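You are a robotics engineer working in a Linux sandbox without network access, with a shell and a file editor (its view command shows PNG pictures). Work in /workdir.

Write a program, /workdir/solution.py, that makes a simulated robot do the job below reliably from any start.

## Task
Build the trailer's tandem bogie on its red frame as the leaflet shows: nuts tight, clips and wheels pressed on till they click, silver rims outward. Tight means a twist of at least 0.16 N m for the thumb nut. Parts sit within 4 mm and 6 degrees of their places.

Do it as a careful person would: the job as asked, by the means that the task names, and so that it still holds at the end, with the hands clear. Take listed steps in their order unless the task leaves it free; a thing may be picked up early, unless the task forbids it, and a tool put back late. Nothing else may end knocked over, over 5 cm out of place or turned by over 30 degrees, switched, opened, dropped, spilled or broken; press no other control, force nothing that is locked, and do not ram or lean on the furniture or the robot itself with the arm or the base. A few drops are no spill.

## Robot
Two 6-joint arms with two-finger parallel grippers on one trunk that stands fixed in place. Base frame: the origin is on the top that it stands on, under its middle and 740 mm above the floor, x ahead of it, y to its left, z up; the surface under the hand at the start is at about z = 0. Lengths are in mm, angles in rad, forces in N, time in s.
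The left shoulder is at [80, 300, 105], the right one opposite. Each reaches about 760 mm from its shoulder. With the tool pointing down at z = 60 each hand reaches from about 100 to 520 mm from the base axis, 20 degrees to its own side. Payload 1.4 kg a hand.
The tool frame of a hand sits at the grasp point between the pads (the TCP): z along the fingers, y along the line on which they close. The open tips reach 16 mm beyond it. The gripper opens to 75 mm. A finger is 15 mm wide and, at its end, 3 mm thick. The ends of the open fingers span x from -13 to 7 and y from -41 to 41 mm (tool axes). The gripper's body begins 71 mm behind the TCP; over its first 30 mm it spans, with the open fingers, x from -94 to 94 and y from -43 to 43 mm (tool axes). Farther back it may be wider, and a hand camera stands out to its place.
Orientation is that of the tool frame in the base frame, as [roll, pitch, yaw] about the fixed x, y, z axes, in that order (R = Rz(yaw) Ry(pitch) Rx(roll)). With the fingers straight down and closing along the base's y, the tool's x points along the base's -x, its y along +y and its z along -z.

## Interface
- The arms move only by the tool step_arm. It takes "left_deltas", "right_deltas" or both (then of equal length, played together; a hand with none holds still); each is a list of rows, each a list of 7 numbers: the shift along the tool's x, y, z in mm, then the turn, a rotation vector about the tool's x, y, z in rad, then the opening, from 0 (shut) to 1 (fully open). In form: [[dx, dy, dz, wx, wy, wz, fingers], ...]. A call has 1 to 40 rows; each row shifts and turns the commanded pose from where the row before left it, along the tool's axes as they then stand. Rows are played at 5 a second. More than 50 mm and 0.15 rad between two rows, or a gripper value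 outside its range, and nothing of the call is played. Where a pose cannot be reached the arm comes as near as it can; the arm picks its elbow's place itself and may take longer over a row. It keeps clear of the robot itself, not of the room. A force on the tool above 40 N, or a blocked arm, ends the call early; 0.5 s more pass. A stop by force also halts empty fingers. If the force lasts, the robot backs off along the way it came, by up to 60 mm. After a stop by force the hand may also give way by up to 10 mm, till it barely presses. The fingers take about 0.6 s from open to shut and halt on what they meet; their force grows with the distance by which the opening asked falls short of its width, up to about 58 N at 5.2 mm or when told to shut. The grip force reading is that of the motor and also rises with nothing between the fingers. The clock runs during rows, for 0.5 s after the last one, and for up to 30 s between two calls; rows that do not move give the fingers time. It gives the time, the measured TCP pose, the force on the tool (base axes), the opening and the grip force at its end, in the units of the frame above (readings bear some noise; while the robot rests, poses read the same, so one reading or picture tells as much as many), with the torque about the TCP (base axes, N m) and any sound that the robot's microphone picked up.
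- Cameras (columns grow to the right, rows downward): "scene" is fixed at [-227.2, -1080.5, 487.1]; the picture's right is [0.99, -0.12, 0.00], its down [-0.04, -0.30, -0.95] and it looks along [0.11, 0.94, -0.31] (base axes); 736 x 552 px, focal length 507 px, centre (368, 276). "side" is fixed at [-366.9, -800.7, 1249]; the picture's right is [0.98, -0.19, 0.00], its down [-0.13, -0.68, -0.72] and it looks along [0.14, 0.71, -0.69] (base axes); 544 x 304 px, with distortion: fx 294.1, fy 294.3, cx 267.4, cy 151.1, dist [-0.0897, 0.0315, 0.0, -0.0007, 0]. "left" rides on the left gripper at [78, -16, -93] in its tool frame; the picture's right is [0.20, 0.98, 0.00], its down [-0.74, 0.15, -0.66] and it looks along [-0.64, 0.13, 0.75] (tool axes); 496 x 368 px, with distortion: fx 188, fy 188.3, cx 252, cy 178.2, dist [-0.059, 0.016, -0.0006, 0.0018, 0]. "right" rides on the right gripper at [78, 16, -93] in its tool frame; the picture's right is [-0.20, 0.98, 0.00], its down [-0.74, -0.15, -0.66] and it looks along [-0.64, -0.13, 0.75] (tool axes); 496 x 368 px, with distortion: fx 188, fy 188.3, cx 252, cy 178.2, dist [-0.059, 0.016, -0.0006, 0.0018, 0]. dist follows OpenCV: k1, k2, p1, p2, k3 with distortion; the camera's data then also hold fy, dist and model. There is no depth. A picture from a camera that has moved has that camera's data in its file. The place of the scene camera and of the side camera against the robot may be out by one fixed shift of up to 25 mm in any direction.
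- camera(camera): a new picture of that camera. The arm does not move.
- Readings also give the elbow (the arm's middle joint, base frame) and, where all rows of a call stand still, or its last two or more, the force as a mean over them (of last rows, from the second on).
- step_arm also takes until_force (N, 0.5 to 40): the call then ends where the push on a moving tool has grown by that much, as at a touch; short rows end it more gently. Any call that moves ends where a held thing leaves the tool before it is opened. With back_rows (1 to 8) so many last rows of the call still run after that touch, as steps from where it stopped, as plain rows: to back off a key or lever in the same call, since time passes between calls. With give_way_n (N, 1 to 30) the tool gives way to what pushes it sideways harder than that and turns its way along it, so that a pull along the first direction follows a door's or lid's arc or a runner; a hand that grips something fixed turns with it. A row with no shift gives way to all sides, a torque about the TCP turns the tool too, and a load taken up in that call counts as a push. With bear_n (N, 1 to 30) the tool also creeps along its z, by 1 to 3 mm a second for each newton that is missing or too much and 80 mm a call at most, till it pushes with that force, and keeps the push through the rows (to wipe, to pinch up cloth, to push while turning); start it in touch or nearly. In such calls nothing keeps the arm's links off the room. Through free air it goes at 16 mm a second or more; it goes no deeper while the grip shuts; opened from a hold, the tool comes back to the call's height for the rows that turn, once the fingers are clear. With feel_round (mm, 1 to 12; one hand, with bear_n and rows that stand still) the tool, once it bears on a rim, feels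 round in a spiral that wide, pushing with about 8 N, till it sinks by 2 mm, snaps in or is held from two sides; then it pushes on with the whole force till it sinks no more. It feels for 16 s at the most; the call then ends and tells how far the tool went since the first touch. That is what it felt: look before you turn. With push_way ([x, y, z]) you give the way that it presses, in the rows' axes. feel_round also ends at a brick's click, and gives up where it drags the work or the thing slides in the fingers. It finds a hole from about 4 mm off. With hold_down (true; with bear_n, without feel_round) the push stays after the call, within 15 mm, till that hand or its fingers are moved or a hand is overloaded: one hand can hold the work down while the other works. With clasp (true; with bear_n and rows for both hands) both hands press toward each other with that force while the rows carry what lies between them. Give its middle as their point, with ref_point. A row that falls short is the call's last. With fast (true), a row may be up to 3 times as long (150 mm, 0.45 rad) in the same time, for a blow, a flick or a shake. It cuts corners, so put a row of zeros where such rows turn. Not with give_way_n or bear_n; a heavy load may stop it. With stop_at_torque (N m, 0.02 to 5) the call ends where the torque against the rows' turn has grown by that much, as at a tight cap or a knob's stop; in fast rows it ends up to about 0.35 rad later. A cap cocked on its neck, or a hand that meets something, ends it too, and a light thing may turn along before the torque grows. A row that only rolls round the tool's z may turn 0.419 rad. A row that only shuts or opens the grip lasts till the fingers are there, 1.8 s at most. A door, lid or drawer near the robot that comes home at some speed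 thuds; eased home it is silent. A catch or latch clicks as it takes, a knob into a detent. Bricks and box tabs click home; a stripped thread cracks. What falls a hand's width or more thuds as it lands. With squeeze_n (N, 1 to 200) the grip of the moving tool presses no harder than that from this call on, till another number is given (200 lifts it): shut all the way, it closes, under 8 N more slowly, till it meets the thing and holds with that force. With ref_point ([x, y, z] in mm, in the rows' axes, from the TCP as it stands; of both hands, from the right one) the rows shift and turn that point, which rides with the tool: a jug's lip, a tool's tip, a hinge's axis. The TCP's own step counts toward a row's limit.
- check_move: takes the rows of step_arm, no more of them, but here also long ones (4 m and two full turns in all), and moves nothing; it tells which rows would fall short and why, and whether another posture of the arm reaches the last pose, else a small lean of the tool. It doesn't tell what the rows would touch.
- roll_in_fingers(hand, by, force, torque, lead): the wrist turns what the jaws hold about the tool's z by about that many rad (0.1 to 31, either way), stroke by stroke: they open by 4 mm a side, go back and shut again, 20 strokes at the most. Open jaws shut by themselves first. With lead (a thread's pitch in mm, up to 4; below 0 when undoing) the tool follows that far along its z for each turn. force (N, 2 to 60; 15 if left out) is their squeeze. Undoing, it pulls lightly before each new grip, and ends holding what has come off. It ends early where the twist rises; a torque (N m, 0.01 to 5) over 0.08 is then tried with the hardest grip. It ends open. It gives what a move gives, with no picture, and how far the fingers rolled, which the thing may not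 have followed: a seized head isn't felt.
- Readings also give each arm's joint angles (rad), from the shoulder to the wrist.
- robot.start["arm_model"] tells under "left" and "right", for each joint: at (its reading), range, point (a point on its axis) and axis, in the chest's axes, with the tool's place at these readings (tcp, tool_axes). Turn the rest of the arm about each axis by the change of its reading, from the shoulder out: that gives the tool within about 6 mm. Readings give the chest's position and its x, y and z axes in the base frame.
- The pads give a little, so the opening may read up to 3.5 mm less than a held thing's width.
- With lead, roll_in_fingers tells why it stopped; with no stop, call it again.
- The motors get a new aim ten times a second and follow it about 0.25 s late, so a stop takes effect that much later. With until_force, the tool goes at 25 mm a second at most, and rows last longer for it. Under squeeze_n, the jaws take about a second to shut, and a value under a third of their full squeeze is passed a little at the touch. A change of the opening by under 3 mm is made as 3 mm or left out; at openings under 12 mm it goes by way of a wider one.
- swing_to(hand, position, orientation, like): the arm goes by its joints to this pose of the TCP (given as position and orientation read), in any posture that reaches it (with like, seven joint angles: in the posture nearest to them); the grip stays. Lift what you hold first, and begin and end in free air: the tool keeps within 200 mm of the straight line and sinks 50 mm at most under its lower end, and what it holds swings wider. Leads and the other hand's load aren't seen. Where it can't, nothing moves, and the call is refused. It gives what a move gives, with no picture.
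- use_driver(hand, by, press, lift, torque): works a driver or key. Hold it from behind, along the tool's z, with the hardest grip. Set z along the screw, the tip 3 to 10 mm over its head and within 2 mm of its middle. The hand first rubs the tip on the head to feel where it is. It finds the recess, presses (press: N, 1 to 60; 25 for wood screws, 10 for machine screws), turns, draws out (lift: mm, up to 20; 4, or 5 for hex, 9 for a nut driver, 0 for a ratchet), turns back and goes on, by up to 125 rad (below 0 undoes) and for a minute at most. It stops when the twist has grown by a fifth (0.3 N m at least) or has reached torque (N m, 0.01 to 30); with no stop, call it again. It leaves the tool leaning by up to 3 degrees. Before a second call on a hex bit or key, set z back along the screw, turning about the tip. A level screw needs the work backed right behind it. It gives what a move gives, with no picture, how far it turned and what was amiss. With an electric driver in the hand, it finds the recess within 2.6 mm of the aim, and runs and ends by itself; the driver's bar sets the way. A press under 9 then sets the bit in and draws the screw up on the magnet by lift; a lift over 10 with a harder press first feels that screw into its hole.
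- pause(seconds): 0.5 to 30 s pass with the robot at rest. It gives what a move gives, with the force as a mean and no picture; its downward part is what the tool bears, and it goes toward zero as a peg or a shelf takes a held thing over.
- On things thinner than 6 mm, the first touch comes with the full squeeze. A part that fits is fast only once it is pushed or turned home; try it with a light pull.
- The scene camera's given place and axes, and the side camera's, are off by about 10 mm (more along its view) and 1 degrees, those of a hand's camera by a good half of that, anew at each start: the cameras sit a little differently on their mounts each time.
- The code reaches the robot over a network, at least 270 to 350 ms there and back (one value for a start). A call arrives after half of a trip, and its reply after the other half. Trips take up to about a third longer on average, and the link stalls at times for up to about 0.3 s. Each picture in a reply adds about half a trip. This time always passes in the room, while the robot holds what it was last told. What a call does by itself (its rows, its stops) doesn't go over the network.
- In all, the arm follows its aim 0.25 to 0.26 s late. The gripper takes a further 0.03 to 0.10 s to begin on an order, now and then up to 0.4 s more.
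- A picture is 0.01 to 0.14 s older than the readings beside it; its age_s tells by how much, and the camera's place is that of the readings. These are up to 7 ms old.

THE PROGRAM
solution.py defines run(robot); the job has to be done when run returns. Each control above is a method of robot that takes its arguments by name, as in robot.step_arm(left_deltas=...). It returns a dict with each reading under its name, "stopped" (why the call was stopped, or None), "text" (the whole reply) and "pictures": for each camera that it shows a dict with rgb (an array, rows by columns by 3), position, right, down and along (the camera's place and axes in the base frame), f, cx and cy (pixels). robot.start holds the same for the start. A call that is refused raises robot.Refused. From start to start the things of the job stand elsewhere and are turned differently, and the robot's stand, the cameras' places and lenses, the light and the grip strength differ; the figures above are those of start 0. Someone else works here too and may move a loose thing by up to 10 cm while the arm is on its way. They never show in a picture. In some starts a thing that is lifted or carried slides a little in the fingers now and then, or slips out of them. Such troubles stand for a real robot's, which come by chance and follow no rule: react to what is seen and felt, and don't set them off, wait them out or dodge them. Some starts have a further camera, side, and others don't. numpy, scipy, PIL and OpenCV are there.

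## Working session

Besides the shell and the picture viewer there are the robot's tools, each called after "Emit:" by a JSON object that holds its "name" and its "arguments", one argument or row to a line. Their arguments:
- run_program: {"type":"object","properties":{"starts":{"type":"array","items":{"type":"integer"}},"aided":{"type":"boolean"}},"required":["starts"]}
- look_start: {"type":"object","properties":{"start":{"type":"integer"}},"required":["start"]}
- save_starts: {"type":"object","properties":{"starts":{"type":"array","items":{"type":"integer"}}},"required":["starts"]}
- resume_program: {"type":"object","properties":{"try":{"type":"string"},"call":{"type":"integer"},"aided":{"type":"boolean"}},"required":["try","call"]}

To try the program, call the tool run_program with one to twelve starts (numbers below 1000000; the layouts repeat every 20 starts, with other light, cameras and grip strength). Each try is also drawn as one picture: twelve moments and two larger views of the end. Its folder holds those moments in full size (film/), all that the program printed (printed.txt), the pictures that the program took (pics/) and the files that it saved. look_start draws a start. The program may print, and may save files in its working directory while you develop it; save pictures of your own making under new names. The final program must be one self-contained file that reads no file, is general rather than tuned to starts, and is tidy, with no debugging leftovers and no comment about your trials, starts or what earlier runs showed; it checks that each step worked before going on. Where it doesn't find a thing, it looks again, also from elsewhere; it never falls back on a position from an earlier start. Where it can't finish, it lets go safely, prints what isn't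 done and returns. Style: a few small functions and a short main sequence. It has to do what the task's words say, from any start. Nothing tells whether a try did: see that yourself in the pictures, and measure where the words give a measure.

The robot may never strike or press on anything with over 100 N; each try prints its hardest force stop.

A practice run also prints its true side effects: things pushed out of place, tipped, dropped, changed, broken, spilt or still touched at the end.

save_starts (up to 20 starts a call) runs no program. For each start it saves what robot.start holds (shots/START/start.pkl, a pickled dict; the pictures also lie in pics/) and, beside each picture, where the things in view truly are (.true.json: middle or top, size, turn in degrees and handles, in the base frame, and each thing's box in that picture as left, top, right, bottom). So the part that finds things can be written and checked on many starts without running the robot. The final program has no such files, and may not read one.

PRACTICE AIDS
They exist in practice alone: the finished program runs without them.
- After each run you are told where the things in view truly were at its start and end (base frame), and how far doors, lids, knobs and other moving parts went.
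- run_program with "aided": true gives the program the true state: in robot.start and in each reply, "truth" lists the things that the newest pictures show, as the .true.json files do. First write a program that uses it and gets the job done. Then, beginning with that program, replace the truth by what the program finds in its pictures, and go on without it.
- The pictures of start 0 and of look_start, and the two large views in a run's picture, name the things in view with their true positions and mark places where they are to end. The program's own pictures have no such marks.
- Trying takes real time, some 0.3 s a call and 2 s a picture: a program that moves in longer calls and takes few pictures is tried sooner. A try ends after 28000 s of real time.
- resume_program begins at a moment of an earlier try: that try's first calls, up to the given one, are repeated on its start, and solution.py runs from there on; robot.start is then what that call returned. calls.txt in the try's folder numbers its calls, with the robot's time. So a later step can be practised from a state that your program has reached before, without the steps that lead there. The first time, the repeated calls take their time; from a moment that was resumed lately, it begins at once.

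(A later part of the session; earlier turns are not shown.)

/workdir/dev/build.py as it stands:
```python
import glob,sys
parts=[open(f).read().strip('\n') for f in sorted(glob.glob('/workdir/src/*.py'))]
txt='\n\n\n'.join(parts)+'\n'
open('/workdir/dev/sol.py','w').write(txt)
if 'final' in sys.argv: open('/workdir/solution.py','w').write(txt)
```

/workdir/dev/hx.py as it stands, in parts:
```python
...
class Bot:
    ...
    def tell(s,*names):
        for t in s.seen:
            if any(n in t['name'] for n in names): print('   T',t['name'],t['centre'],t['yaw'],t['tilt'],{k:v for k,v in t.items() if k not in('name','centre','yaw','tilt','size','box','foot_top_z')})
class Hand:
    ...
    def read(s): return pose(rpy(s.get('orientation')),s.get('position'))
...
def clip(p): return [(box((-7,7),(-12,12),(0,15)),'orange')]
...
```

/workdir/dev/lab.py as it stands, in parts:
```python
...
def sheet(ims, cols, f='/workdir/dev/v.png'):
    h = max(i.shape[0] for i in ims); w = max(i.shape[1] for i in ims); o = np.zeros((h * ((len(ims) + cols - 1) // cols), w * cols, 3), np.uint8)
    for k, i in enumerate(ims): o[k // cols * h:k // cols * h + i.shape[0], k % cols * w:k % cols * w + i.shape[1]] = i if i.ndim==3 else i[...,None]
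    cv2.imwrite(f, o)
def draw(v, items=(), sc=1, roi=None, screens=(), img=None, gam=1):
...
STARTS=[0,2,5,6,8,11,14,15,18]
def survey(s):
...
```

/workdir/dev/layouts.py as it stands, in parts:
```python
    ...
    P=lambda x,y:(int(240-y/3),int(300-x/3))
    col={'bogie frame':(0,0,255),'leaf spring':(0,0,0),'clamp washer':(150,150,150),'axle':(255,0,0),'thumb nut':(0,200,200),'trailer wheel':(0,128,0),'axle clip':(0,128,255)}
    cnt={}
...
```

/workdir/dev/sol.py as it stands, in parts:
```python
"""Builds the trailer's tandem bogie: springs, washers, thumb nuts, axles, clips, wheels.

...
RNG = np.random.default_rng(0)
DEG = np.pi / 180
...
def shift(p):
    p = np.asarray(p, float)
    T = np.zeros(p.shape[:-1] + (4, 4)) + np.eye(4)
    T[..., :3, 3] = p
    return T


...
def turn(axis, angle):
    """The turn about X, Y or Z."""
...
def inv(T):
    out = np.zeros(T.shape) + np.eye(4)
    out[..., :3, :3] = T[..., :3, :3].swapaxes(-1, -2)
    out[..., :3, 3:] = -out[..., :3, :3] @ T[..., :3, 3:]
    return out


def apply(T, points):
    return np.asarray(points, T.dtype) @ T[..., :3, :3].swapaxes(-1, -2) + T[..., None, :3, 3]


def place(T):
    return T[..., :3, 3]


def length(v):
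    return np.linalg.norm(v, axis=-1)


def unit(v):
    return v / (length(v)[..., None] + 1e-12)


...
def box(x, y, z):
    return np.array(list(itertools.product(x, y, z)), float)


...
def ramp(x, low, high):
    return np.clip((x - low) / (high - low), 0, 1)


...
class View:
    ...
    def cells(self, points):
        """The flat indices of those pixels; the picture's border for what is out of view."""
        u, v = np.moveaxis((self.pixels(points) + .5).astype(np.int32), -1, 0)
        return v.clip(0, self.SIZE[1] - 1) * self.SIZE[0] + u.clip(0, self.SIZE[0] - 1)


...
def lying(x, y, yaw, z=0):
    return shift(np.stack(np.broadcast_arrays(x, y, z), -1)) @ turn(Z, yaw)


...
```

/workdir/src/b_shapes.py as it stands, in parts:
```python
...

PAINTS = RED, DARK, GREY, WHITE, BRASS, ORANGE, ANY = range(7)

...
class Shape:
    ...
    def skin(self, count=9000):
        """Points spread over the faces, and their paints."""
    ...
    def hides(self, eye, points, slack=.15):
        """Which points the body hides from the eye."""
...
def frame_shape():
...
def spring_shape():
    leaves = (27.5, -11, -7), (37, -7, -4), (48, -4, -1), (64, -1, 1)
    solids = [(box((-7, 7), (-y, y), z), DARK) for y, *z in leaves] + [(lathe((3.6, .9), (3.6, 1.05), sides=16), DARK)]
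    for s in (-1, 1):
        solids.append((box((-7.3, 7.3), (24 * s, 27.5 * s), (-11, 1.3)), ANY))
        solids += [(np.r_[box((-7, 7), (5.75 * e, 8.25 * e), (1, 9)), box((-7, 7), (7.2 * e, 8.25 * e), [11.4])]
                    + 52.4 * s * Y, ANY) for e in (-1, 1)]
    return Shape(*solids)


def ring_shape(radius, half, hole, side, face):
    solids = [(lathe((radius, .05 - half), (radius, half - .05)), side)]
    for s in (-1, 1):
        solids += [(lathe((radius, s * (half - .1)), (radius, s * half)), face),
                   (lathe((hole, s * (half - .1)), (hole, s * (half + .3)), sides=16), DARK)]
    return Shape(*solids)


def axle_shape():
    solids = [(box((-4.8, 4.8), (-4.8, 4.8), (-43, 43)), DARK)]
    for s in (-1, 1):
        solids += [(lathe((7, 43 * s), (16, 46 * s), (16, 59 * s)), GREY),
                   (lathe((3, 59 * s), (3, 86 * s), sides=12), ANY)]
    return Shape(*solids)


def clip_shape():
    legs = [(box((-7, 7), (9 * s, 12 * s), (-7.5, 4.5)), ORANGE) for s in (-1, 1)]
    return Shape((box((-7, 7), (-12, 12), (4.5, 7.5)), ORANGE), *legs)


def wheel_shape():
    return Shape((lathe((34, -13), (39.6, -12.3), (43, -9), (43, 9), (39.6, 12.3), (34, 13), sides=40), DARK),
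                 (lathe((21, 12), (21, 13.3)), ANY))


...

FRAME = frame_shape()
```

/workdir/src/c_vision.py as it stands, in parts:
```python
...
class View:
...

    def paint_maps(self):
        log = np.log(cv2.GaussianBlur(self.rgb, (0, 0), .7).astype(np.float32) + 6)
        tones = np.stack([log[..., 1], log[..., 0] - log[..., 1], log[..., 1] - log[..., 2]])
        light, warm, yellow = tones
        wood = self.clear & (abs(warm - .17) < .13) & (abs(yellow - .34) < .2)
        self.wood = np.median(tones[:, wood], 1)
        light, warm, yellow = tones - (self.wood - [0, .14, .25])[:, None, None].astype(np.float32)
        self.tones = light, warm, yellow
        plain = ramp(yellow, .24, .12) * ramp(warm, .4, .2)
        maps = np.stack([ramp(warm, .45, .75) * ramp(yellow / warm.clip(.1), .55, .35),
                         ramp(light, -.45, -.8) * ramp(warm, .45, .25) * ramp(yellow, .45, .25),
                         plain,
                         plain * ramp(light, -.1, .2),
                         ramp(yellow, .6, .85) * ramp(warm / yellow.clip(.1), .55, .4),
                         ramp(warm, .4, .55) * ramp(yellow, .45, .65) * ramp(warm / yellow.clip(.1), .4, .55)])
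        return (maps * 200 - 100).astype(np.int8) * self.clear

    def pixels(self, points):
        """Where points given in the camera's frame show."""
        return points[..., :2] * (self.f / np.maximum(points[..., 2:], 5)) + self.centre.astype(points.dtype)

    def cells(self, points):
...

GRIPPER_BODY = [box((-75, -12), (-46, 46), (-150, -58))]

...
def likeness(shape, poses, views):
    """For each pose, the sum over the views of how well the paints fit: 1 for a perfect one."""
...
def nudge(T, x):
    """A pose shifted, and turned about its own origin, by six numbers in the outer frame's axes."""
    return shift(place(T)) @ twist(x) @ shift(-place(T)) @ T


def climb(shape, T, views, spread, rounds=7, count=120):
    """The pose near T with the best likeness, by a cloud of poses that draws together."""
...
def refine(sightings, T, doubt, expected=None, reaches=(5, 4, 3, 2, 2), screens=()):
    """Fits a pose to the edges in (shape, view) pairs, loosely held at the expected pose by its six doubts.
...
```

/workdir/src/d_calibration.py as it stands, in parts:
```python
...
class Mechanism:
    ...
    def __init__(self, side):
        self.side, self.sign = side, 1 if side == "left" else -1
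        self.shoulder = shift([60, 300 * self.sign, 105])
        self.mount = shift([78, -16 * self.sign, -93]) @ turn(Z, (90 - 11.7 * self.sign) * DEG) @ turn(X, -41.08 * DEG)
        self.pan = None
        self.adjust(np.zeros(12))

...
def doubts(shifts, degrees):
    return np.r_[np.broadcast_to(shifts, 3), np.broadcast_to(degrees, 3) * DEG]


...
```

View /workdir/dev/v.png

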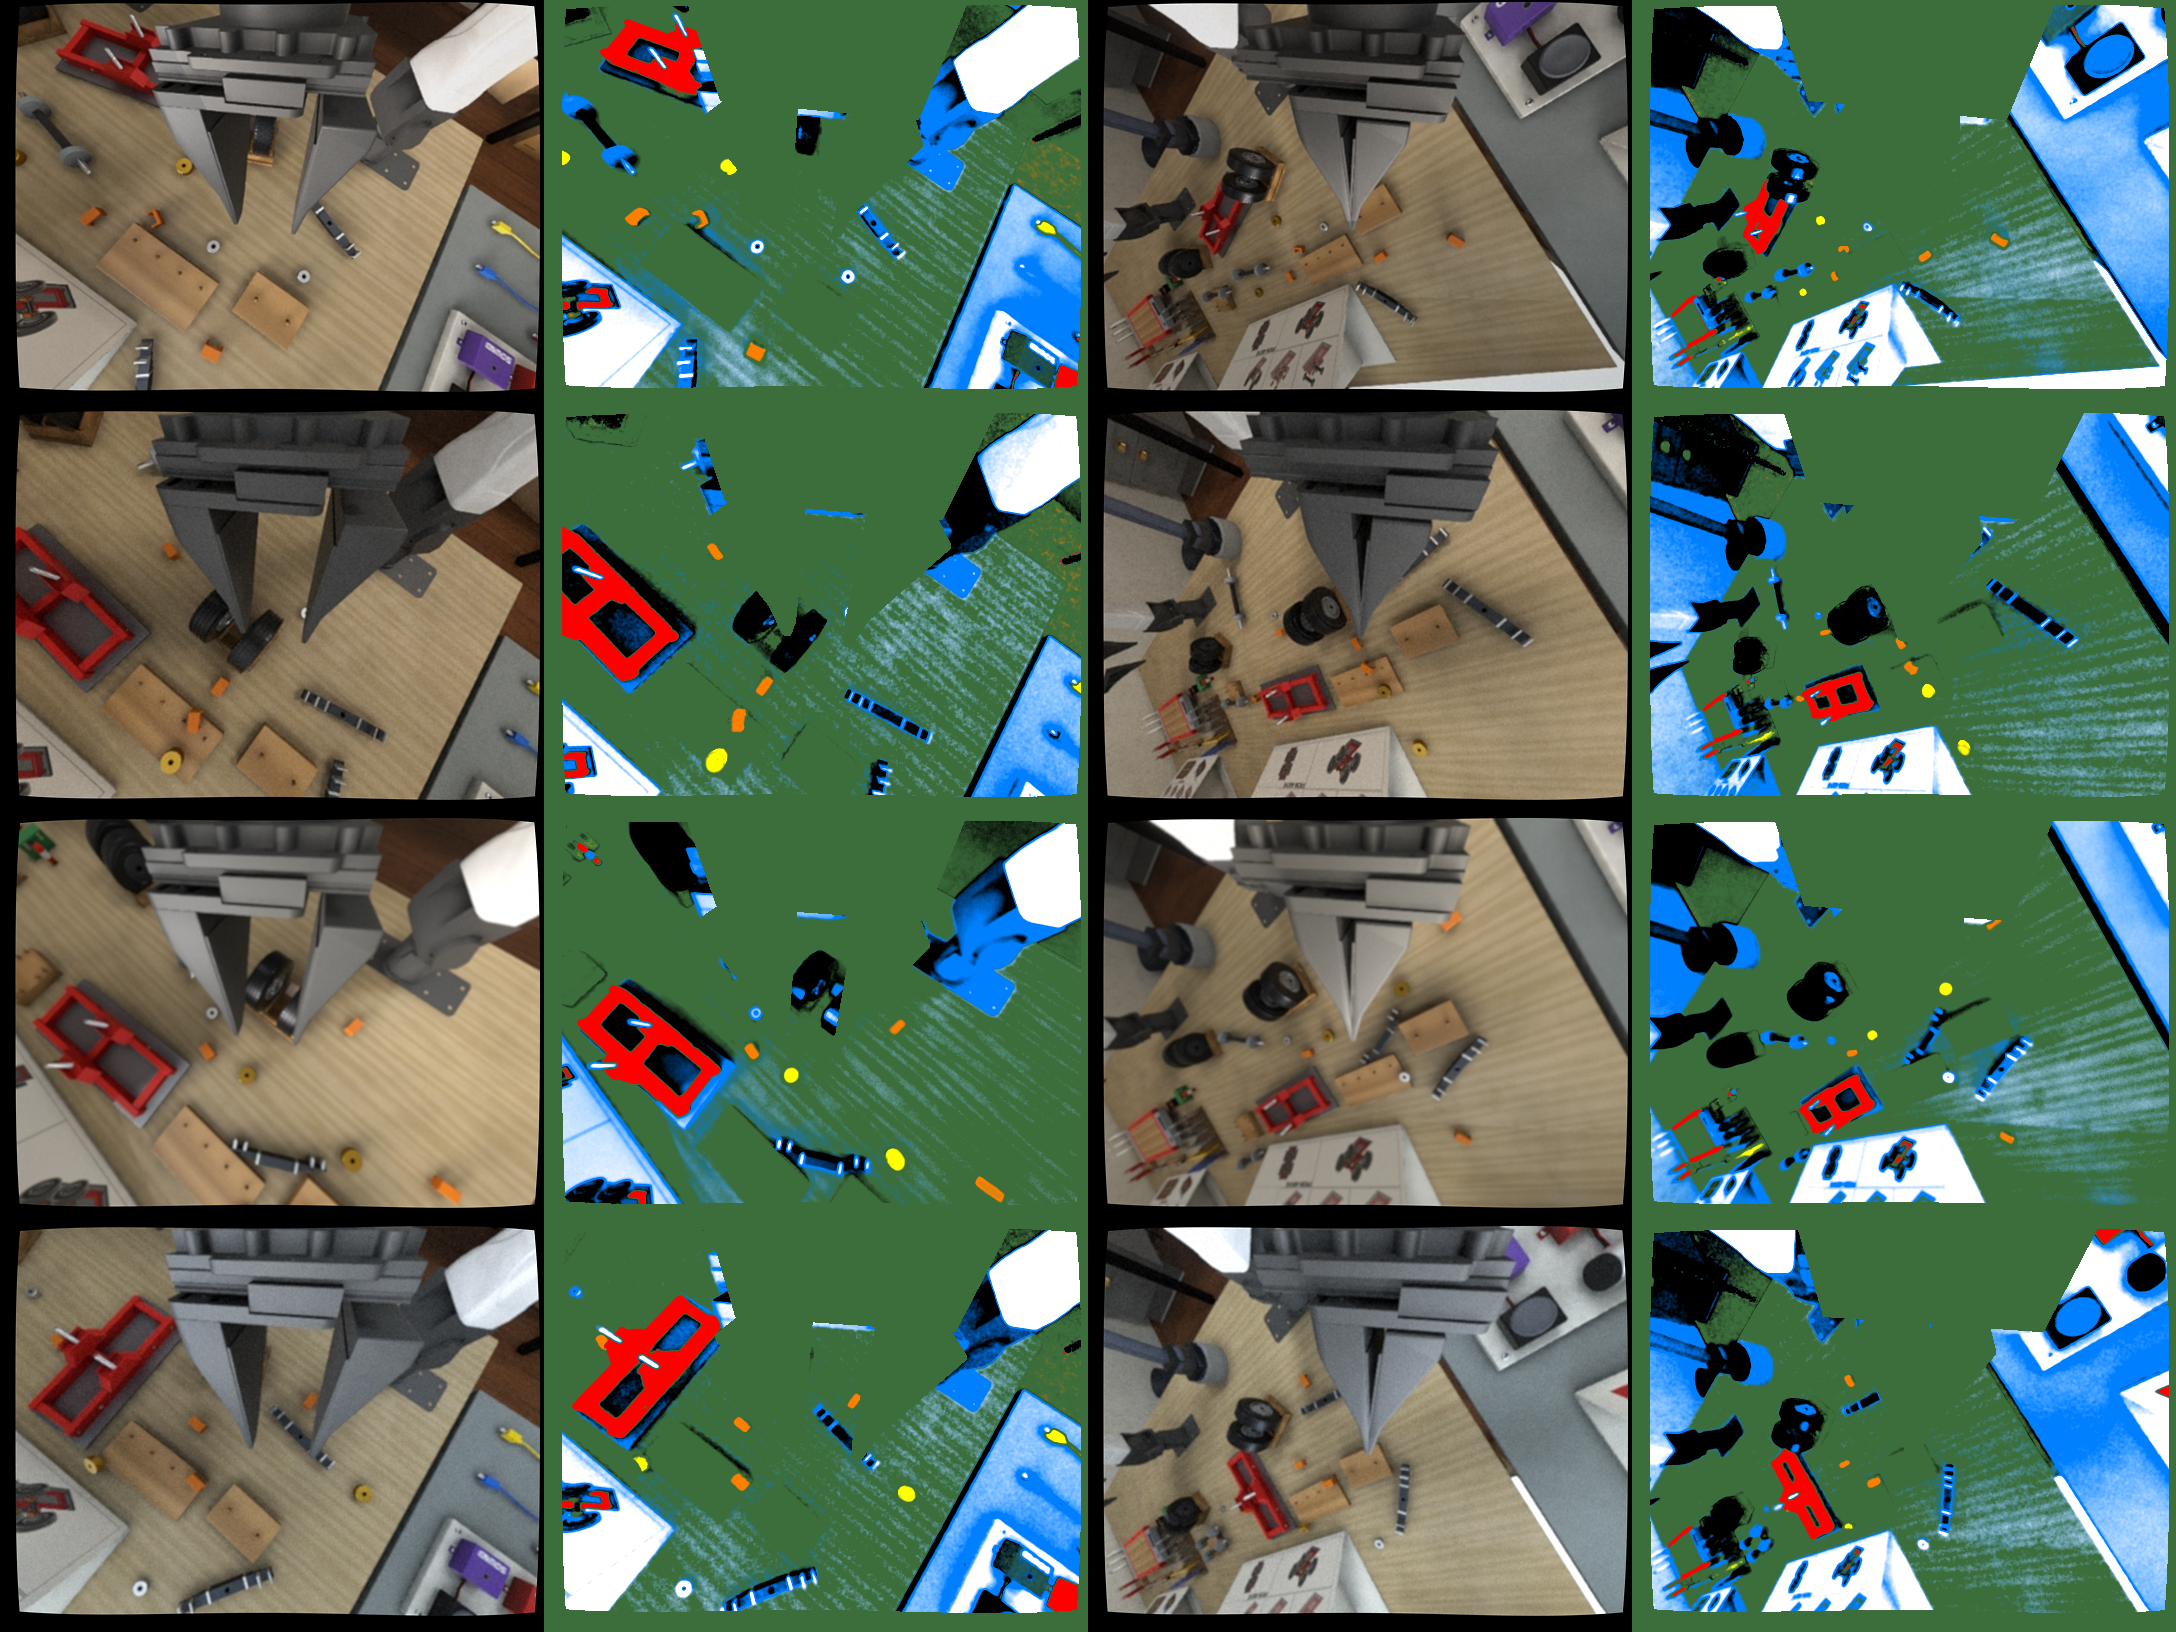

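```bash
cd /workdir; cat >> dev/lab.py <<'E'
def align(F,truth):
    tr=[x for x in truth if 'frame' in x['name']][0]; c=[F@turn(Z,k*np.pi)@inv(lying(*tr['centre'][:2],tr['yaw']*DEG)) for k in(0,1)]
    return max(c,key=lambda T:T[0,0])
E
cat > dev/t.py <<'E'
from lab import *
import collections
S=collections.defaultdict(list); ims=[]
for s in STARTS:
    A,V,F,truth=survey(s); M=align(F,truth)
    def put(name,P,rad=330):
        for v in V:
            C=apply(inv(v.pose),P); c=v.cells(C); ok=v.clear.ravel()[c]&(length(C)<rad)
            if ok.any(): S[name].append(np.array([t.ravel()[c[ok]] for t in v.tones]).T)
    put('red',apply(F,box((-34,34),(-90,-60,60,90),[25]))); put('plate',apply(F,box((-8,0,8),(-60,-50,50,60),[8])))
    for t in truth:
        T=M@lying(*t['centre'][:2],t['yaw']*DEG,t['centre'][2]); n=t['name']
        if t['tilt']>4 and 'wheel' not in n and n!='axle': continue
        if n=='leaf spring': put(n,apply(T,box([0],(-36,-12,12,36),[-1])))
        if n=='axle': put('bar',apply(T,box((-20,0,20),[0],[0])),250); put('drum',apply(T,box((-52,52),[0],[4])),280)
        if n in('axle clip','thumb nut'): put(n,apply(T,[[0,0,0]]),260)
        if n=='clamp washer': put(n,apply(T,box((-4,4),(-4,4),[4])),260)
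        if n=='trailer wheel': put(n,apply(T,[[0,0,25]]))
        if n in('peg board','spring rest') or 'board' in n or 'rest' in n: put('board',apply(T,box((-10,10),(-10,10),[0])))
    put('any',box(np.arange(120,500,20),np.arange(-300,500,20),[0]))
    if s in (2,11):
        for v in (V[4],V[10]): ims+=[draw(v,img=(ramp(v.tones[1],.0,.35)*255).astype(np.uint8)),draw(v,img=(ramp(v.tones[2],0,.5)*255).astype(np.uint8))]
for k,x in S.items():
    x=np.concatenate(x); print(f'{k:14s}',len(x),*np.percentile(x,[5,20,50,80,95],axis=0).T)
print({t['name'] for t in truth}); sheet(ims,4)
import json
for s in range(20):
    th={tuple(t['centre']):t for f in glob.glob(f'/workdir/shots/{s}/pics/*.true.json') for t in json.load(open(f))['things'] if 'wheel' in t['name']}
    print(s,[(int(c[1]),int(t['yaw'])) for c,t in sorted(th.items(),key=lambda x:x[0][1])],end=';')
E
python dev/t.py
```

```text
red            360 [-1.23 -1.12 -0.98 -0.87 -0.7 ] [1.13 1.24 1.33 1.43 1.5 ] [0.02 0.06 0.09 0.12 0.15]
plate          528 [-0.52 -0.36 -0.21 -0.08  0.07] [-0.    0.01  0.03  0.06  0.09] [-0.07 -0.03 -0.02 -0.    0.01]
leaf spring    126 [-1.13 -0.93 -0.74 -0.59 -0.36] [-0.09 -0.07 -0.05 -0.01  0.01] [-0.12 -0.1  -0.08 -0.05 -0.  ]
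bar            23 [-1.08 -0.96 -0.92 -0.87 -0.77] [-0.01 -0.    0.02  0.04  0.06] [-0.05 -0.03 -0.02 -0.    0.05]
drum           57 [-0.32 -0.09  0.01  0.08  0.14] [-0.03 -0.03 -0.02 -0.01 -0.  ] [-0.03 -0.03 -0.02 -0.01  0.01]
trailer wheel  155 [-2.   -1.6  -1.35 -1.11 -0.82] [-0.02  0.    0.03  0.06  0.11] [-0.07 -0.04 -0.    0.03  0.09]
axle clip      18 [-0.33 -0.23 -0.16 -0.07  0.02] [0.54 0.59 0.61 0.63 0.63] [0.83 0.9  1.03 1.08 1.13]
board          266 [-0.48 -0.22 -0.09  0.02  0.1 ] [0.18 0.23 0.25 0.27 0.29] [0.2  0.31 0.35 0.39 0.42]
any            20352 [-1.17 -0.35 -0.04  0.08  0.17] [0.02 0.12 0.14 0.16 0.61] [-0.02  0.18  0.24  0.26  0.34]
clamp washer   27 [-0.72  0.13  0.3   0.44  0.5 ] [-0.    0.01  0.01  0.02  0.05] [-0.02 -0.    0.01  0.02  0.08]
thumb nut      7 [-1.63 -1.42 -1.37 -0.37 -0.25] [0.26 0.28 0.41 0.47 0.5 ] [0.93 1.01 1.32 1.39 1.41]
{'leaf spring', 'bogie frame', 'thumb nut', 'trailer wheel', 'clamp washer', 'axle', 'axle clip', 'spring rest'}
0 [(-173, -105), (-117, -105), (267, -96), (324, -96)];1 [(-366, -113), (-339, -113), (-313, -113), (147, -77), (204, -77)];2 [(-345, -115), (-292, -115), (90, -64), (142, -64)];3 [(-344, -79), (-287, -79), (125, -95), (183, -95)];4 [(-335, -91), (-277, -91), (156, -91), (214, -91)];5 [(-195, -121), (-145, -121), (231, -95), (260, -95), (289, -95)];6 [(-345, -91), (-287, -91), (155, -64), (207, -64)];7 [(-192, -104), (-136, -104), (192, -82), (249, -82)];8 [(-299, -57), (-251, -57), (168, -91), (226, -91)];9 [(-350, -87), (-292, -87), (139, -107), (194, -107)];10 [(-309, -65), (-283, -65), (-256, -65), (88, -73), (143, -73)];11 [(-213, -102), (-157, -102), (158, -90), (216, -90)];12 [(-323, -59), (-274, -59), (135, -105), (191, -105)];13 [(-330, -73), (-275, -73), (213, -86), (271, -86)];14 [(-206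, -74), (-151, -74), (260, -117), (312, -117)];15 [(-426, -71), (-371, -71), (60, -67), (114, -67)];16 [(-234, -96), (-176, -96), (196, -84), (225, -84), (254, -84)];17 [(-238, -101), (-181, -101), (176, -83), (234, -83)];18 [(-384, -90), (-326, -90), (86, -90), (144, -90)];19 [(-344, -107), (-289, -107), (135, -122), (184, -122)];
```

View /workdir/dev/v.png

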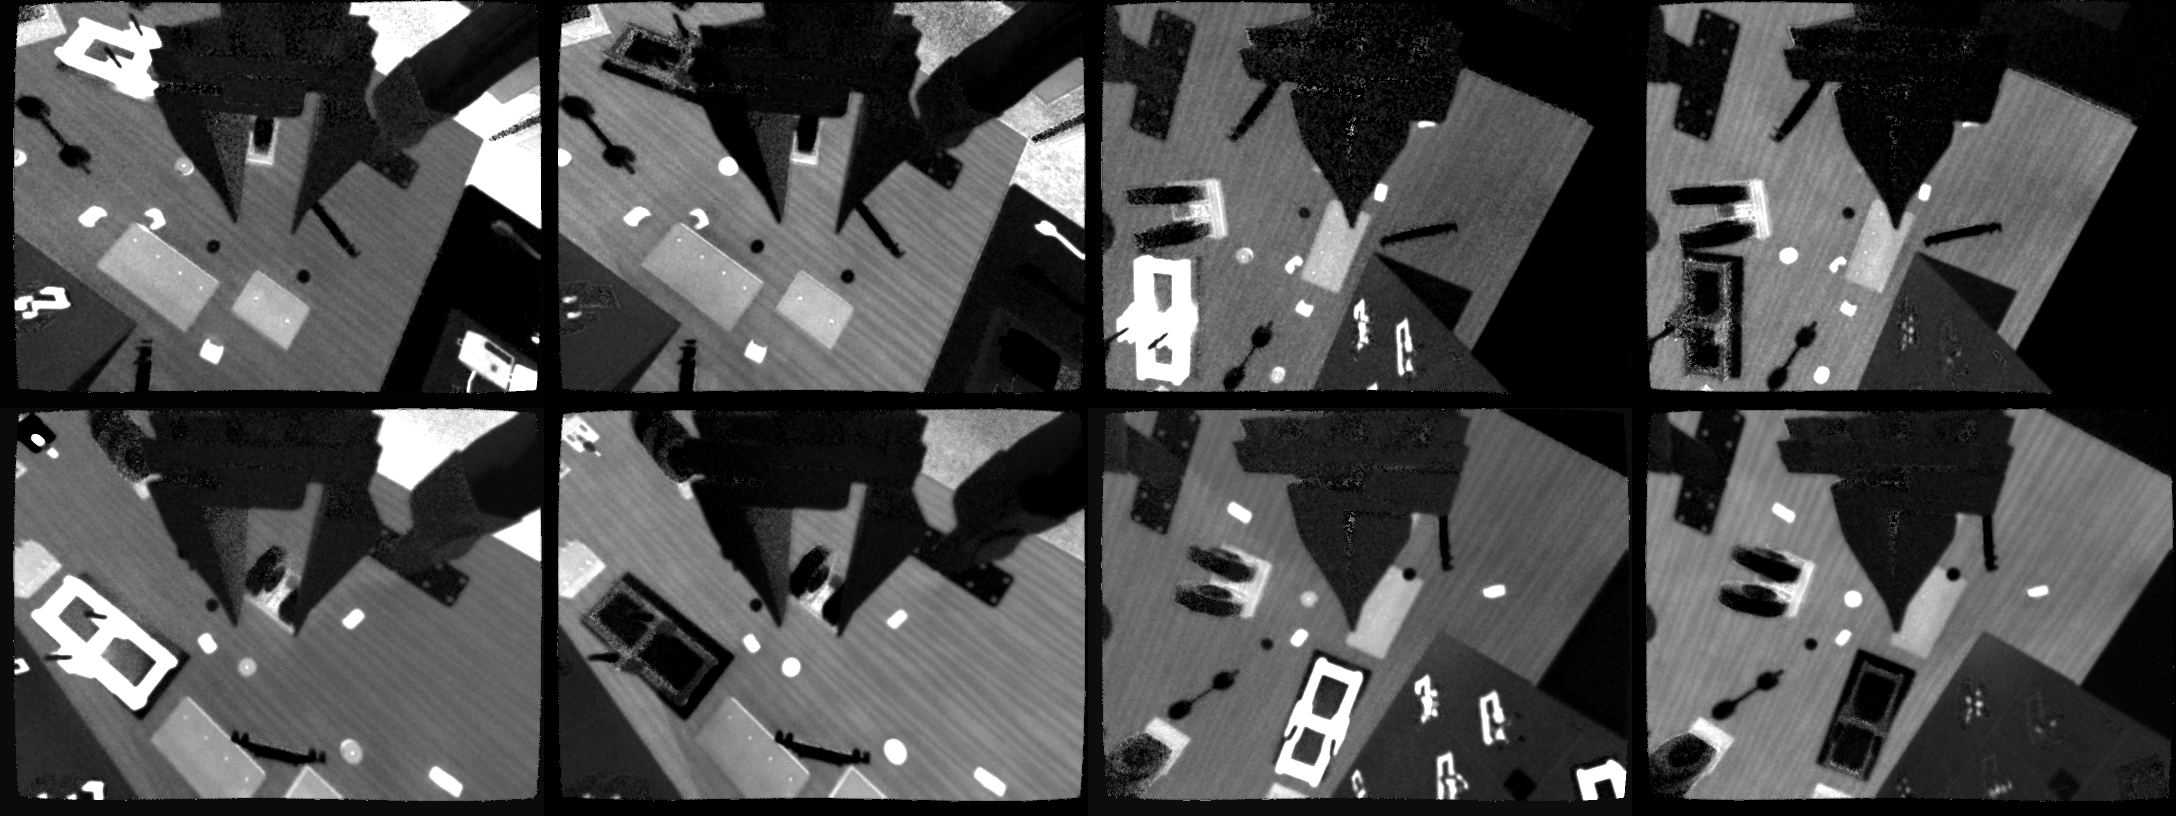

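```bash
cd /workdir; python - <<'E'
p='src/c_vision.py'; s=open(p).read()
a=s.index('    def paint_maps'); b=s.index('    def pixels')
s=s[:a]+'''    def paint_maps(self):
        """From -100 (unlike) to 100, judged against the table's wood; 0 where the picture doesn't tell."""
        log = np.log(cv2.GaussianBlur(self.rgb, (0, 0), .7).astype(np.float32) + 6)
        tones = np.stack([log[..., 1], log[..., 0] - log[..., 1], log[..., 1] - log[..., 2]])
        wood = self.clear & (abs(tones[1] - .17) < .13) & (abs(tones[2] - .34) < .2)
        if wood.sum() > 5000:
            self.arm.wood.append(np.median(tones[:, wood], 1))
        usual = np.r_[self.arm.wood[-1][0], np.median(self.arm.wood, 0)[1:] - [.14, .25]].astype(np.float32)
        light, warm, yellow = tones - usual[:, None, None]
        tan, hue = (warm + yellow) / 2, warm / yellow.clip(.1)
        grey = ramp(tan, .14, .06)
        maps = np.stack([ramp(warm, .45, .75) * ramp(hue, 1.8, 2.8),
                         np.maximum(grey * ramp(light, -.15, -.45), ramp(light, -1, -1.4) * ramp(tan, .35, .2)),
                         grey,
                         grey * ramp(light, -.6, -.3),
                         ramp(yellow, .55, .8) * ramp(hue, .52, .42),
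                         ramp(warm, .35, .5) * ramp(yellow, .45, .65) * ramp(hue, .42, .52),
                         ramp(abs(tan - .19), .075, .05) * ramp(light, -1.1, -.8)])
        return (maps * 200 - 100).astype(np.int8) * self.clear

'''+s[b:]
s=s.replace("(-150, -58)","(-150, -54)")
open(p,'w').write(s)
p='src/d_calibration.py'; s=open(p).read()
s=s.replace("        self.pan = None\n","        self.pan, self.wood = None, [np.array([4.8, .14, .25])]\n")
open(p,'w').write(s)
p='src/b_shapes.py'; s=open(p).read()
s=s.replace("PAINTS = RED, DARK, GREY, WHITE, BRASS, ORANGE, ANY = range(7)","RED, DARK, GREY, LIGHT, BRASS, ORANGE, TABLE, ANY = range(8)")
s=s.replace("(-11, 1.3)), ANY)","(-11, 1.3)), GREY)").replace("+ 52.4 * s * Y, ANY)","+ 52.4 * s * Y, GREY)").replace("(16, 59 * s)), GREY)","(16, 59 * s)), LIGHT)").replace("sides=12), ANY)","sides=12), GREY)").replace("(21, 13.3)), ANY)","(21, 13.3)), GREY)")
s=s.replace("FRAME = frame_shape()\n",'''class Kind:
    """One sort of part, about its own middle.

    A grip is (point between the pads, closing axis, width); the hand may come from any side of that axis.
    "play" is how far the hand may stay above its planned height, in picking and in letting go."""

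    def __init__(self, name, shape, paint, grips, seats, rests, flips=(), turns=1, play=(3, 3)):
        self.name, self.shape, self.paint, self.seats, self.play = name, shape, paint, np.array(seats), play
        self.round = turns > 2
        self.rests = np.array(rests)
        self.symmetries = np.concatenate([turn(Z, np.arange(turns) * 2 * np.pi / turns) @ F for F in (SAME, *flips)])
        self.widths = np.array([width for *_, width in grips for _ in (1, -1)])
        around = turn(Y, np.arange(APPROACHES) * 2 * np.pi / APPROACHES) @ shift(-PAD)
        self.grips = np.array([shift(point) @ ONTO[np.argmax(axis)] @ side @ around
                               for point, axis, _ in grips for side in (SAME, turn(Z, np.pi))])


SAME, FLIP, ON_X, ON_Y = np.eye(4), turn(X, np.pi), turn(Y, -np.pi / 2), turn(X, np.pi / 2)
ONTO = turn(Z, np.pi / 2), SAME, ON_Y
PAD = np.array([1, 0, 12])
APPROACHES = 36
RAILS, AXLES, AXLE_HEIGHT = (-34, 34), (-52.4, 52.4), 57

FRAME = frame_shape()
SPRING = Kind("leaf spring", spring_shape(), DARK, [((0, 0, -6), X, 14)] + [((0, y, 7), Y, 16.5) for y in AXLES],
              [shift([x, 0, 51]) for x in RAILS], (SAME, ON_X, FLIP), turns=2, play=(5, 8))
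WASHER = Kind("washer", ring_shape(9, 4, 3.5, GREY, LIGHT), GREY, [((0, 0, 0), Y, 18)],
              [shift([x, 0, 56]) for x in RAILS], (SAME, ON_Y), [FLIP], 24)
NUT = Kind("thumb nut", ring_shape(12.5, 5.4, 3.3, BRASS, BRASS), BRASS, [((0, 0, 0), Y, 25)],
           [shift([x, 0, 65.5]) for x in RAILS], (SAME, ON_Y), [FLIP], 24, play=(4, 0))
AXLE = Kind("axle", axle_shape(), DARK, [((0, 0, 0), X, 10)],
            [shift([0, y, AXLE_HEIGHT]) @ turn(Z, np.pi / 2) @ ON_Y for y in AXLES], [ON_Y], [FLIP], 4, play=(4, 4))
CLIP = Kind("clip", clip_shape(), ORANGE, [((0, 0, 1), Y, 24), ((0, 0, 1), X, 14)],
            [shift([x, y, 60]) for x in RAILS for y in AXLES], (SAME, ON_X, ON_Y, FLIP), turns=2, play=(4, 1))
WHEEL = Kind("wheel", wheel_shape(), DARK, [((0, 25, 0), Z, 26)],
             [shift([72 * s, y, AXLE_HEIGHT]) @ turn(Z, s * np.pi / 2) @ ON_Y for s in (-1, 1) for y in AXLES],
             (ON_Y, SAME), turns=36, play=(4, 0))
KINDS = SPRING, WASHER, NUT, AXLE, CLIP, WHEEL
''')
open(p,'w').write(s)
E
cat > src/e_finding.py <<'E'
# ---------------------------------------------------------------- finding the parts

class Part:
    def __init__(self, kind, pose, quality=1):
        self.kind, self.pose, self.quality = kind, pose, quality
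        self.seat = None


def bottom(shape, T):
    return apply(T, shape.corners)[..., 2].min(-1)


def upright(kind, T):
    """For a round part that doesn't lie flat, the same pose with its y axis as steep as it gets."""
    return T @ turn(Z, np.arctan2(-T[2, 0], T[2, 1])) if kind.round and abs(T[2, 2]) < .9 else T


def levelled(kind, T):
    """The nearest pose in which the part stands square on the table."""
    T = upright(kind, T)
    k = abs(T[2, :3]).argmax()
    axis = np.cross(T[:3, k] * np.sign(T[2, k]), Z)
    T = nudge(T, np.r_[0, 0, 0, unit(axis) * np.arcsin(length(axis))])
    return shift(-bottom(kind.shape, T) * Z) @ T


def views_of(point, views, screens, most):
    """The nearest views that show a point."""
    seeing = [view for view in views if view.clear.ravel()[view.cells(apply(inv(view.pose), [point]))[0]]
              and not any(shape.hides(place(inv(T) @ view.pose), apply(inv(T), [point]))[0] for shape, T in screens)]
    return sorted(seeing, key=lambda view: length(place(view.pose) - point))[:most]


def fit_resting(kind, T, views, screens=(), reaches=(4, 3, 2, 2)):
    """Fits a loose part's pose, square on its support unless the pictures show it leaning; also its quality."""
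    sightings = [(kind.shape, view) for view in views]
    T, share, _ = refine(sightings, upright(kind, T), doubts((9, 9, 2), (2, 2, 20)), levelled(kind, T), reaches, screens)
    level = levelled(kind, T)
    square = shift(place(T) - place(level)) @ level
    if abs(apply(square, kind.shape.corners) - apply(upright(kind, T), kind.shape.corners)).max() < 2.2:
        T, share, _ = refine(sightings, square, doubts((9, 9, 1.5), (.02, .02, 20)), level, (2, 2), screens)
    return upright(kind, T), np.sqrt(share * max(likeness(kind.shape, T[None], views)[0] / len(views), 0))


def guesses(kind, point, spread, count):
    """Poses of a part that rests in any way near a point."""
    poses = np.array([levelled(kind, rest) for rest in kind.rests])[RNG.integers(len(kind.rests), size=count)]
    x, y = (point[:2] + RNG.uniform(-spread, spread, (count, 2))).T
    return lying(x, y, RNG.uniform(0, 2 * np.pi, count), RNG.choice([0, 0, 8], count)) @ poses


def fit_near(kind, point, views, screens=(), tries=3):
    """The best fits of a part that lies in any pose near a point."""
    poses = guesses(kind, point, kind.shape.radius * .45, 900)
    scores = likeness(kind.shape, poses, views[:4]) / len(views[:4])
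    found = []
    while len(found) < tries and scores.max() > .2:
        start = poses[scores.argmax()]
        alike = abs(poses[:, 2, :3] @ start[2, :3]) > .9
        scores[alike & (length(place(poses - start)) < kind.shape.radius * .5)] = 0
        T = climb(kind.shape, start, views, doubts(min(kind.shape.radius / 5, 6), 12), 8, 96)
        found.append(Part(kind, *fit_resting(kind, T, views, screens)))
    return found


SEARCHED = np.stack(np.meshgrid(np.arange(50., 700, 4), np.arange(-560., 640, 4), [0], indexing="ij"), -1)[:, :, 0]


def hot_spots(kind, views, most):
    """Where on the table the views agree on a patch of the part's paint."""
    points = (SEARCHED + (place(levelled(kind, kind.rests[0])) + 3 * Z)).astype(np.float32)
    total, weight = 0, 1e-6
    for view in views:
        seen = apply(inv(view.pose).astype(np.float32), points)
        cells = view.cells(seen)
        w = view.clear.ravel()[cells] / (seen ** 2).sum(-1)
        total, weight = total + w * (view.maps[kind.paint].ravel()[cells] + 100.) / 200, weight + w
    blur = np.ptp(kind.shape.corners, axis=0).min() / 12 + .5
    evidence = cv2.GaussianBlur(total / weight, (0, 0), blur) - cv2.GaussianBlur(total / weight, (0, 0), 4 * blur)
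    reach = int(kind.shape.radius / 8) * 2 + 3
    peaks = (evidence == cv2.dilate(evidence, np.ones((reach, reach)))) & (evidence > .04)
    return points[peaks][np.argsort(-evidence[peaks])][:most].astype(float)


def plausible(part):
    return part.quality > .35 and -5 < bottom(part.kind.shape, part.pose) < 30


def find_parts(kind, views, others, most):
    """The parts of a kind that the views show, the surest first; others are the (shape, pose) of known things."""
    found = []
    screens = [(shape, T) for shape, T in others if shape.radius > 40]
    for point in hot_spots(kind, views, 40):
        seeing = views_of(point, views, screens, 6)
        if len(seeing) > 1:
            found += fit_near(kind, point, seeing, screens)
    parts = []
    for part in sorted(filter(plausible, found), key=lambda part: -part.quality):
        if not any(overlap(part.kind.shape, part.pose, *other) for other in others + [(kind.shape, p.pose) for p in parts]):
            parts.append(part)
    return parts[:most]


def overlap(shape, T, other, pose):
    """Whether a good part of one body lies within another."""
    points = apply(inv(pose) @ T, shape.skin(400)[0])
    return ((other.planes[..., :3] @ points.T + other.planes[..., 3:]).max(1).min(0) < 1.5).mean() > .2
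E
python dev/build.py; cat >> dev/lab.py <<'E'
TN={'leaf spring':'leaf spring','washer':'clamp washer','thumb nut':'thumb nut','axle':'axle','clip':'axle clip','wheel':'trailer wheel'}
def tilt(T): return round(np.degrees(np.arccos(np.clip(T[2,2],-1,1))))
E
cat > dev/t.py <<'E'
from lab import *
for s in STARTS[int(sys.argv[1])::2]:
    A,V,F,truth=survey(s); M=align(F,truth); others=[(FRAME,F)]; print('start',s)
    for k in (WHEEL,AXLE,SPRING,CLIP,NUT,WASHER):
        t=time.time(); P=find_parts(k,V,others,len(k.seats)+2); tr=[x for x in truth if x['name']==TN[k.name]]; C=apply(M,[x['centre'] for x in tr]); out=[]
        for p in P:
            j=length(C-place(p.pose)).argmin(); d=place(p.pose)-C[j]
            out.append(f"{p.quality:.2f}"+(f"{d.round().astype(int)}".replace('  ',' ')+(f" t{tilt(p.pose)}/{tr[j]['tilt']}" if (tilt(p.pose)>1 or tr[j]['tilt']>1) and k not in(WHEEL,AXLE) else '') if length(d)<25 else f"X{place(p.pose).round().astype(int)}"))
        print(f'  {k.name[:6]:6s} {time.time()-t:.1f}s',len(tr),' | '.join(out)); others+=[(k.shape,p.pose) for p in P[:len(k.seats)]]
E
export OMP_NUM_THREADS=1; python dev/t.py 0 > /tmp/a & python dev/t.py 1 > /tmp/b; wait; cat /tmp/a /tmp/b
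```

```text
start 0
  wheel  5.1s 4 0.57[ 2 1 -1] | 0.57[ 3 2 -1] | 0.54[-1 5 -2] | 0.51[-1 -4 -3] | 0.45X[ 479 -445   49] | 0.36X[ 404 -511   20]
  axle   1.6s 2 0.71[-1 -1 -1]
  leaf s 5.2s 2 0.68[ 1 1 -1] | 0.68[5 1 0] | 0.40X[ 316 -486   20] | 0.39X[ 445 -170   20]
  clip   1.4s 4 0.64[2 1 0] | 0.64[ 4 3 -2] | 0.60[ 4 2 -1] t180/0 | 0.58[ 5 -1 0]
  thumb  2.2s 2 0.76[ 1 -1 -2] t12/0 | 0.65[ 0 -3 0] t22/0 | 0.44X[ 451 -405   21] | 0.38X[ 456 -449   10]
  washer 7.5s 2 0.70[5 0 2] t27/0 | 0.60[5 0 4] t31/0 | 0.50X[ 448 -221   23] | 0.47X[ 528 -147    6]
start 5
  wheel  6.0s 4 0.60[ 0 2 -1] | 0.56[-2 -2 -2] | 0.55[ 0 -2 -2] | 0.53[-2 -3 -2] | 0.42X[ 522 -389   44] | 0.40X[ 527 -448   44]
  axle   2.0s 2 0.71[-1 -1 1] | 0.63[ 0 -2 1]
  leaf s 6.4s 2 0.44[1 3 2] t90/90 | 0.41X[ 364 -434   17] | 0.40X[ 77 255  13] | 0.38X[ 462 -435   27]
  clip   1.2s 4 0.69[-2 0 0] t16/0 | 0.64[0 1 0] | 0.58[0 2 0] t9/0 | 0.58[-2 1 1] t163/0
  thumb  2.0s 2 0.69[-2 1 0] t15/0 | 0.37X[ 496 -352   31] | 0.36X[ 502 -490   32]
  washer 8.0s 2 0.67[1 1 3] t141/0 | 0.61[2 2 4] t29/0 | 0.54X[ 581 -558    6] | 0.48X[386 604  14]
start 8
  wheel  5.7s 4 0.55[-1 1 -1] | 0.55[ 0 -3 0] | 0.50[-3 5 -2] | 0.48[-2 2 5] | 0.44X[ 522 -537   59] | 0.40X[292 655  19]
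  axle   1.7s 2 0.66[-2 1 1] | 0.65[ 0 0 -1]
  leaf s 7.5s 2 0.69[ 2 3 -1] | 0.40X[ 463 -509   42] | 0.38X[ 366 -513   18] | 0.38X[ 82 259  11]
  clip   1.2s 4 0.72[ 1 -1 -1] | 0.71[1 2 0] | 0.68[0 3 0] | 0.54[-2 1 -1] t180/0
  thumb  1.6s 2 0.63[ 2 2 -3] t26/0 | 0.50[ 2 1 -2] t16/0 | 0.45X[ 500 -457   18] | 0.42X[ 499 -525   17]
  washer 8.1s 2 0.66[-1 1 3] t65/0 | 0.62[1 3 2] t25/0 | 0.49X[323 365  13] | 0.49X[ 580 -205    7]
start 14
  wheel  5.9s 4 0.57[ 2 0 -2] | 0.56[ 2 1 -2] | 0.54[-1 2 -4] | 0.52[-3 3 -2] | 0.46X[ 533 -451   53] | 0.39X[ 541 -514   50]
  axle   1.5s 2 0.72[ 1 -1 -1] | 0.61[ 0 -2 -2]
  leaf s 5.9s 2 0.52[ 5 -1 0] t33/5 | 0.50[ 4 -11  0] t5/0 | 0.40X[ 467 -488   40] | 0.36X[ 371 -491   16]
  clip   1.3s 4 0.71[ 3 0 -1] | 0.63[5 0 0] | 0.60[ 3 -2 -1] | 0.57[ 5 -2 -1] | 0.37[ 0 -2 3] t90/0
  thumb  2.9s 2 0.66[1 1 0] t14/0 | 0.40X[ 513 -500   32] | 0.36X[ 504 -402   27] | 0.35X[ 509 -539   31]
  washer 6.6s 2 0.62[ 4 -1 1] t107/90 | 0.59[ 7 -1 2] t90/0 | 0.43X[ 583 -163    7] | 0.42X[542 246   5]
start 18
  wheel  5.6s 4 0.53[-1 -6 0] | 0.52[ 1 -6 -4] | 0.47[ 0 3 -1] | 0.45[ 1 -2 -2] | 0.40X[ 472 -584   55] | 0.35X[270 556  20]
  axle   1.4s 2 0.64[-1 0 0] | 0.45[-4 -2 0]
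  leaf s 4.3s 2 0.58[ 0 2 -1] | 0.44[ 5 14 -4] t21/22
  clip   1.2s 4 0.65[ 2 -2 0] | 0.62[ 2 -2 -1] t12/0 | 0.51[3 2 0] | 0.48[ 2 3 -2]
  thumb  1.3s 2 0.53[1 0 3] t90/0 | 0.40X[ 445 -553   19]
  washer 7.2s 2 0.78[ 1 0 -2] | 0.59[-1 1 2] t32/0 | 0.48X[ 479 -551   17] | 0.47X[ 532 -291    8]
start 2
  wheel  6.3s 4 0.50[-2 -5 -6] | 0.49[-4 4 -4] | 0.47[ 3 -7 -2] | 0.44[ -3 -2 -11] | 0.39X[ 479 -555   52] | 0.37X[288 586  22]
  axle   2.0s 2 0.61[ 1 1 -1] | 0.59[2 0 0]
  leaf s 5.2s 2 0.73[-2 2 -2] | 0.42[12 12 2] t8/0
  clip   1.5s 4 0.70[ 1 2 -2] | 0.59[0 2 0] | 0.57[ 0 3 -2] | 0.54[-1 3 0] t164/90
  thumb  1.9s 2 0.79[ 2 1 -1] | 0.51[0 1 5] t90/0 | 0.49X[ 54 576   8] | 0.40X[ 449 -507   30]
  washer 5.4s 2 0.68[-2 3 3] t27/0 | 0.62[0 2 3] t23/0 | 0.44X[ 502 -249    9] | 0.37X[ 499 -169   18]
start 6
  wheel  6.7s 4 0.63[-1 -2 1] | 0.56[ 2 -1 -5] | 0.54[-1 -5 -4] | 0.50[ 1 3 -8] | 0.45X[ 527 -553   64] | 0.40X[ 441 -533   34]
  axle   1.3s 2 0.62[ 0 -1 1] | 0.60[ 1 -1 1]
  leaf s 5.5s 2 0.77[ 1 1 -2] t20/22 | 0.55[ 6 4 -2] t21/55
  clip   1.3s 4 0.70[ 1 -1 -3] | 0.59[1 3 0] t166/0 | 0.57[-2 0 8] t180/0 | 0.55[-1 -1 7] t169/0
  thumb  1.3s 2 0.61[0 2 0] t24/0 | 0.49X[ 99 571  11] | 0.40X[ 509 -512   13]
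  washer 7.7s 2 0.69[2 1 4] t28/0 | 0.67[1 1 1] t26/0 | 0.49X[ 586 -253    7] | 0.49X[ 581 -154   10]
start 11
  wheel  5.0s 4 0.45X[ 524 -459   49] | 0.44[0 0 0] | 0.43[-2 -3 6] | 0.41[-1 -7 -4] | 0.40[-1 -1 3]
  axle   1.5s 2 0.71[-1 -2 0] | 0.59[ 3 -1 0]
  leaf s 5.0s 2 0.54[-2 1 1] t2/0 | 0.43[-7 12 1] t106/90 | 0.36X[ 462 -462   31]
  clip   1.2s 4 0.69[-2 0 -1] | 0.62[0 0 0] t15/0 | 0.47[0 1 2] t170/0 | 0.39[-3 1 4] t144/0
  thumb  2.0s 2 0.53[-2 1 0] t26/0 | 0.42X[ 502 -555   33]
  washer 6.1s 2 0.66[-1 1 3] t17/0 | 0.56[-1 0 1] t21/0 | 0.49X[ 564 -168    7] | 0.36X[  93 -333    9]
start 15
  wheel  5.5s 4 0.59[-3 0 0] | 0.53[ 1 -4 -2] | 0.53[ -6  6 -11] | 0.50[ 4 -2 -3] | 0.43X[254 550  15] | 0.40X[352 565  21]
  axle   1.4s 2 0.63[ 3 -1 -1]
  leaf s 4.5s 2 0.69[0 2 0] | 0.69[-2 1 0]
  clip   1.3s 4 0.72[-3 1 0] | 0.69[-2 2 -2] | 0.61[-2 0 3] t180/0 | 0.60[ 0 -1 1] t166/0
  thumb  1.3s 2 0.53[-2 1 -1] t119/38 | 0.50X[ 58 527  11] | 0.43X[ 451 -559   22]
  washer 7.4s 2 0.70[0 3 2] t29/0 | 0.66[2 0 2] t20/0 | 0.52X[ 521 -294   10] | 0.49X[ 517 -184    8]
```

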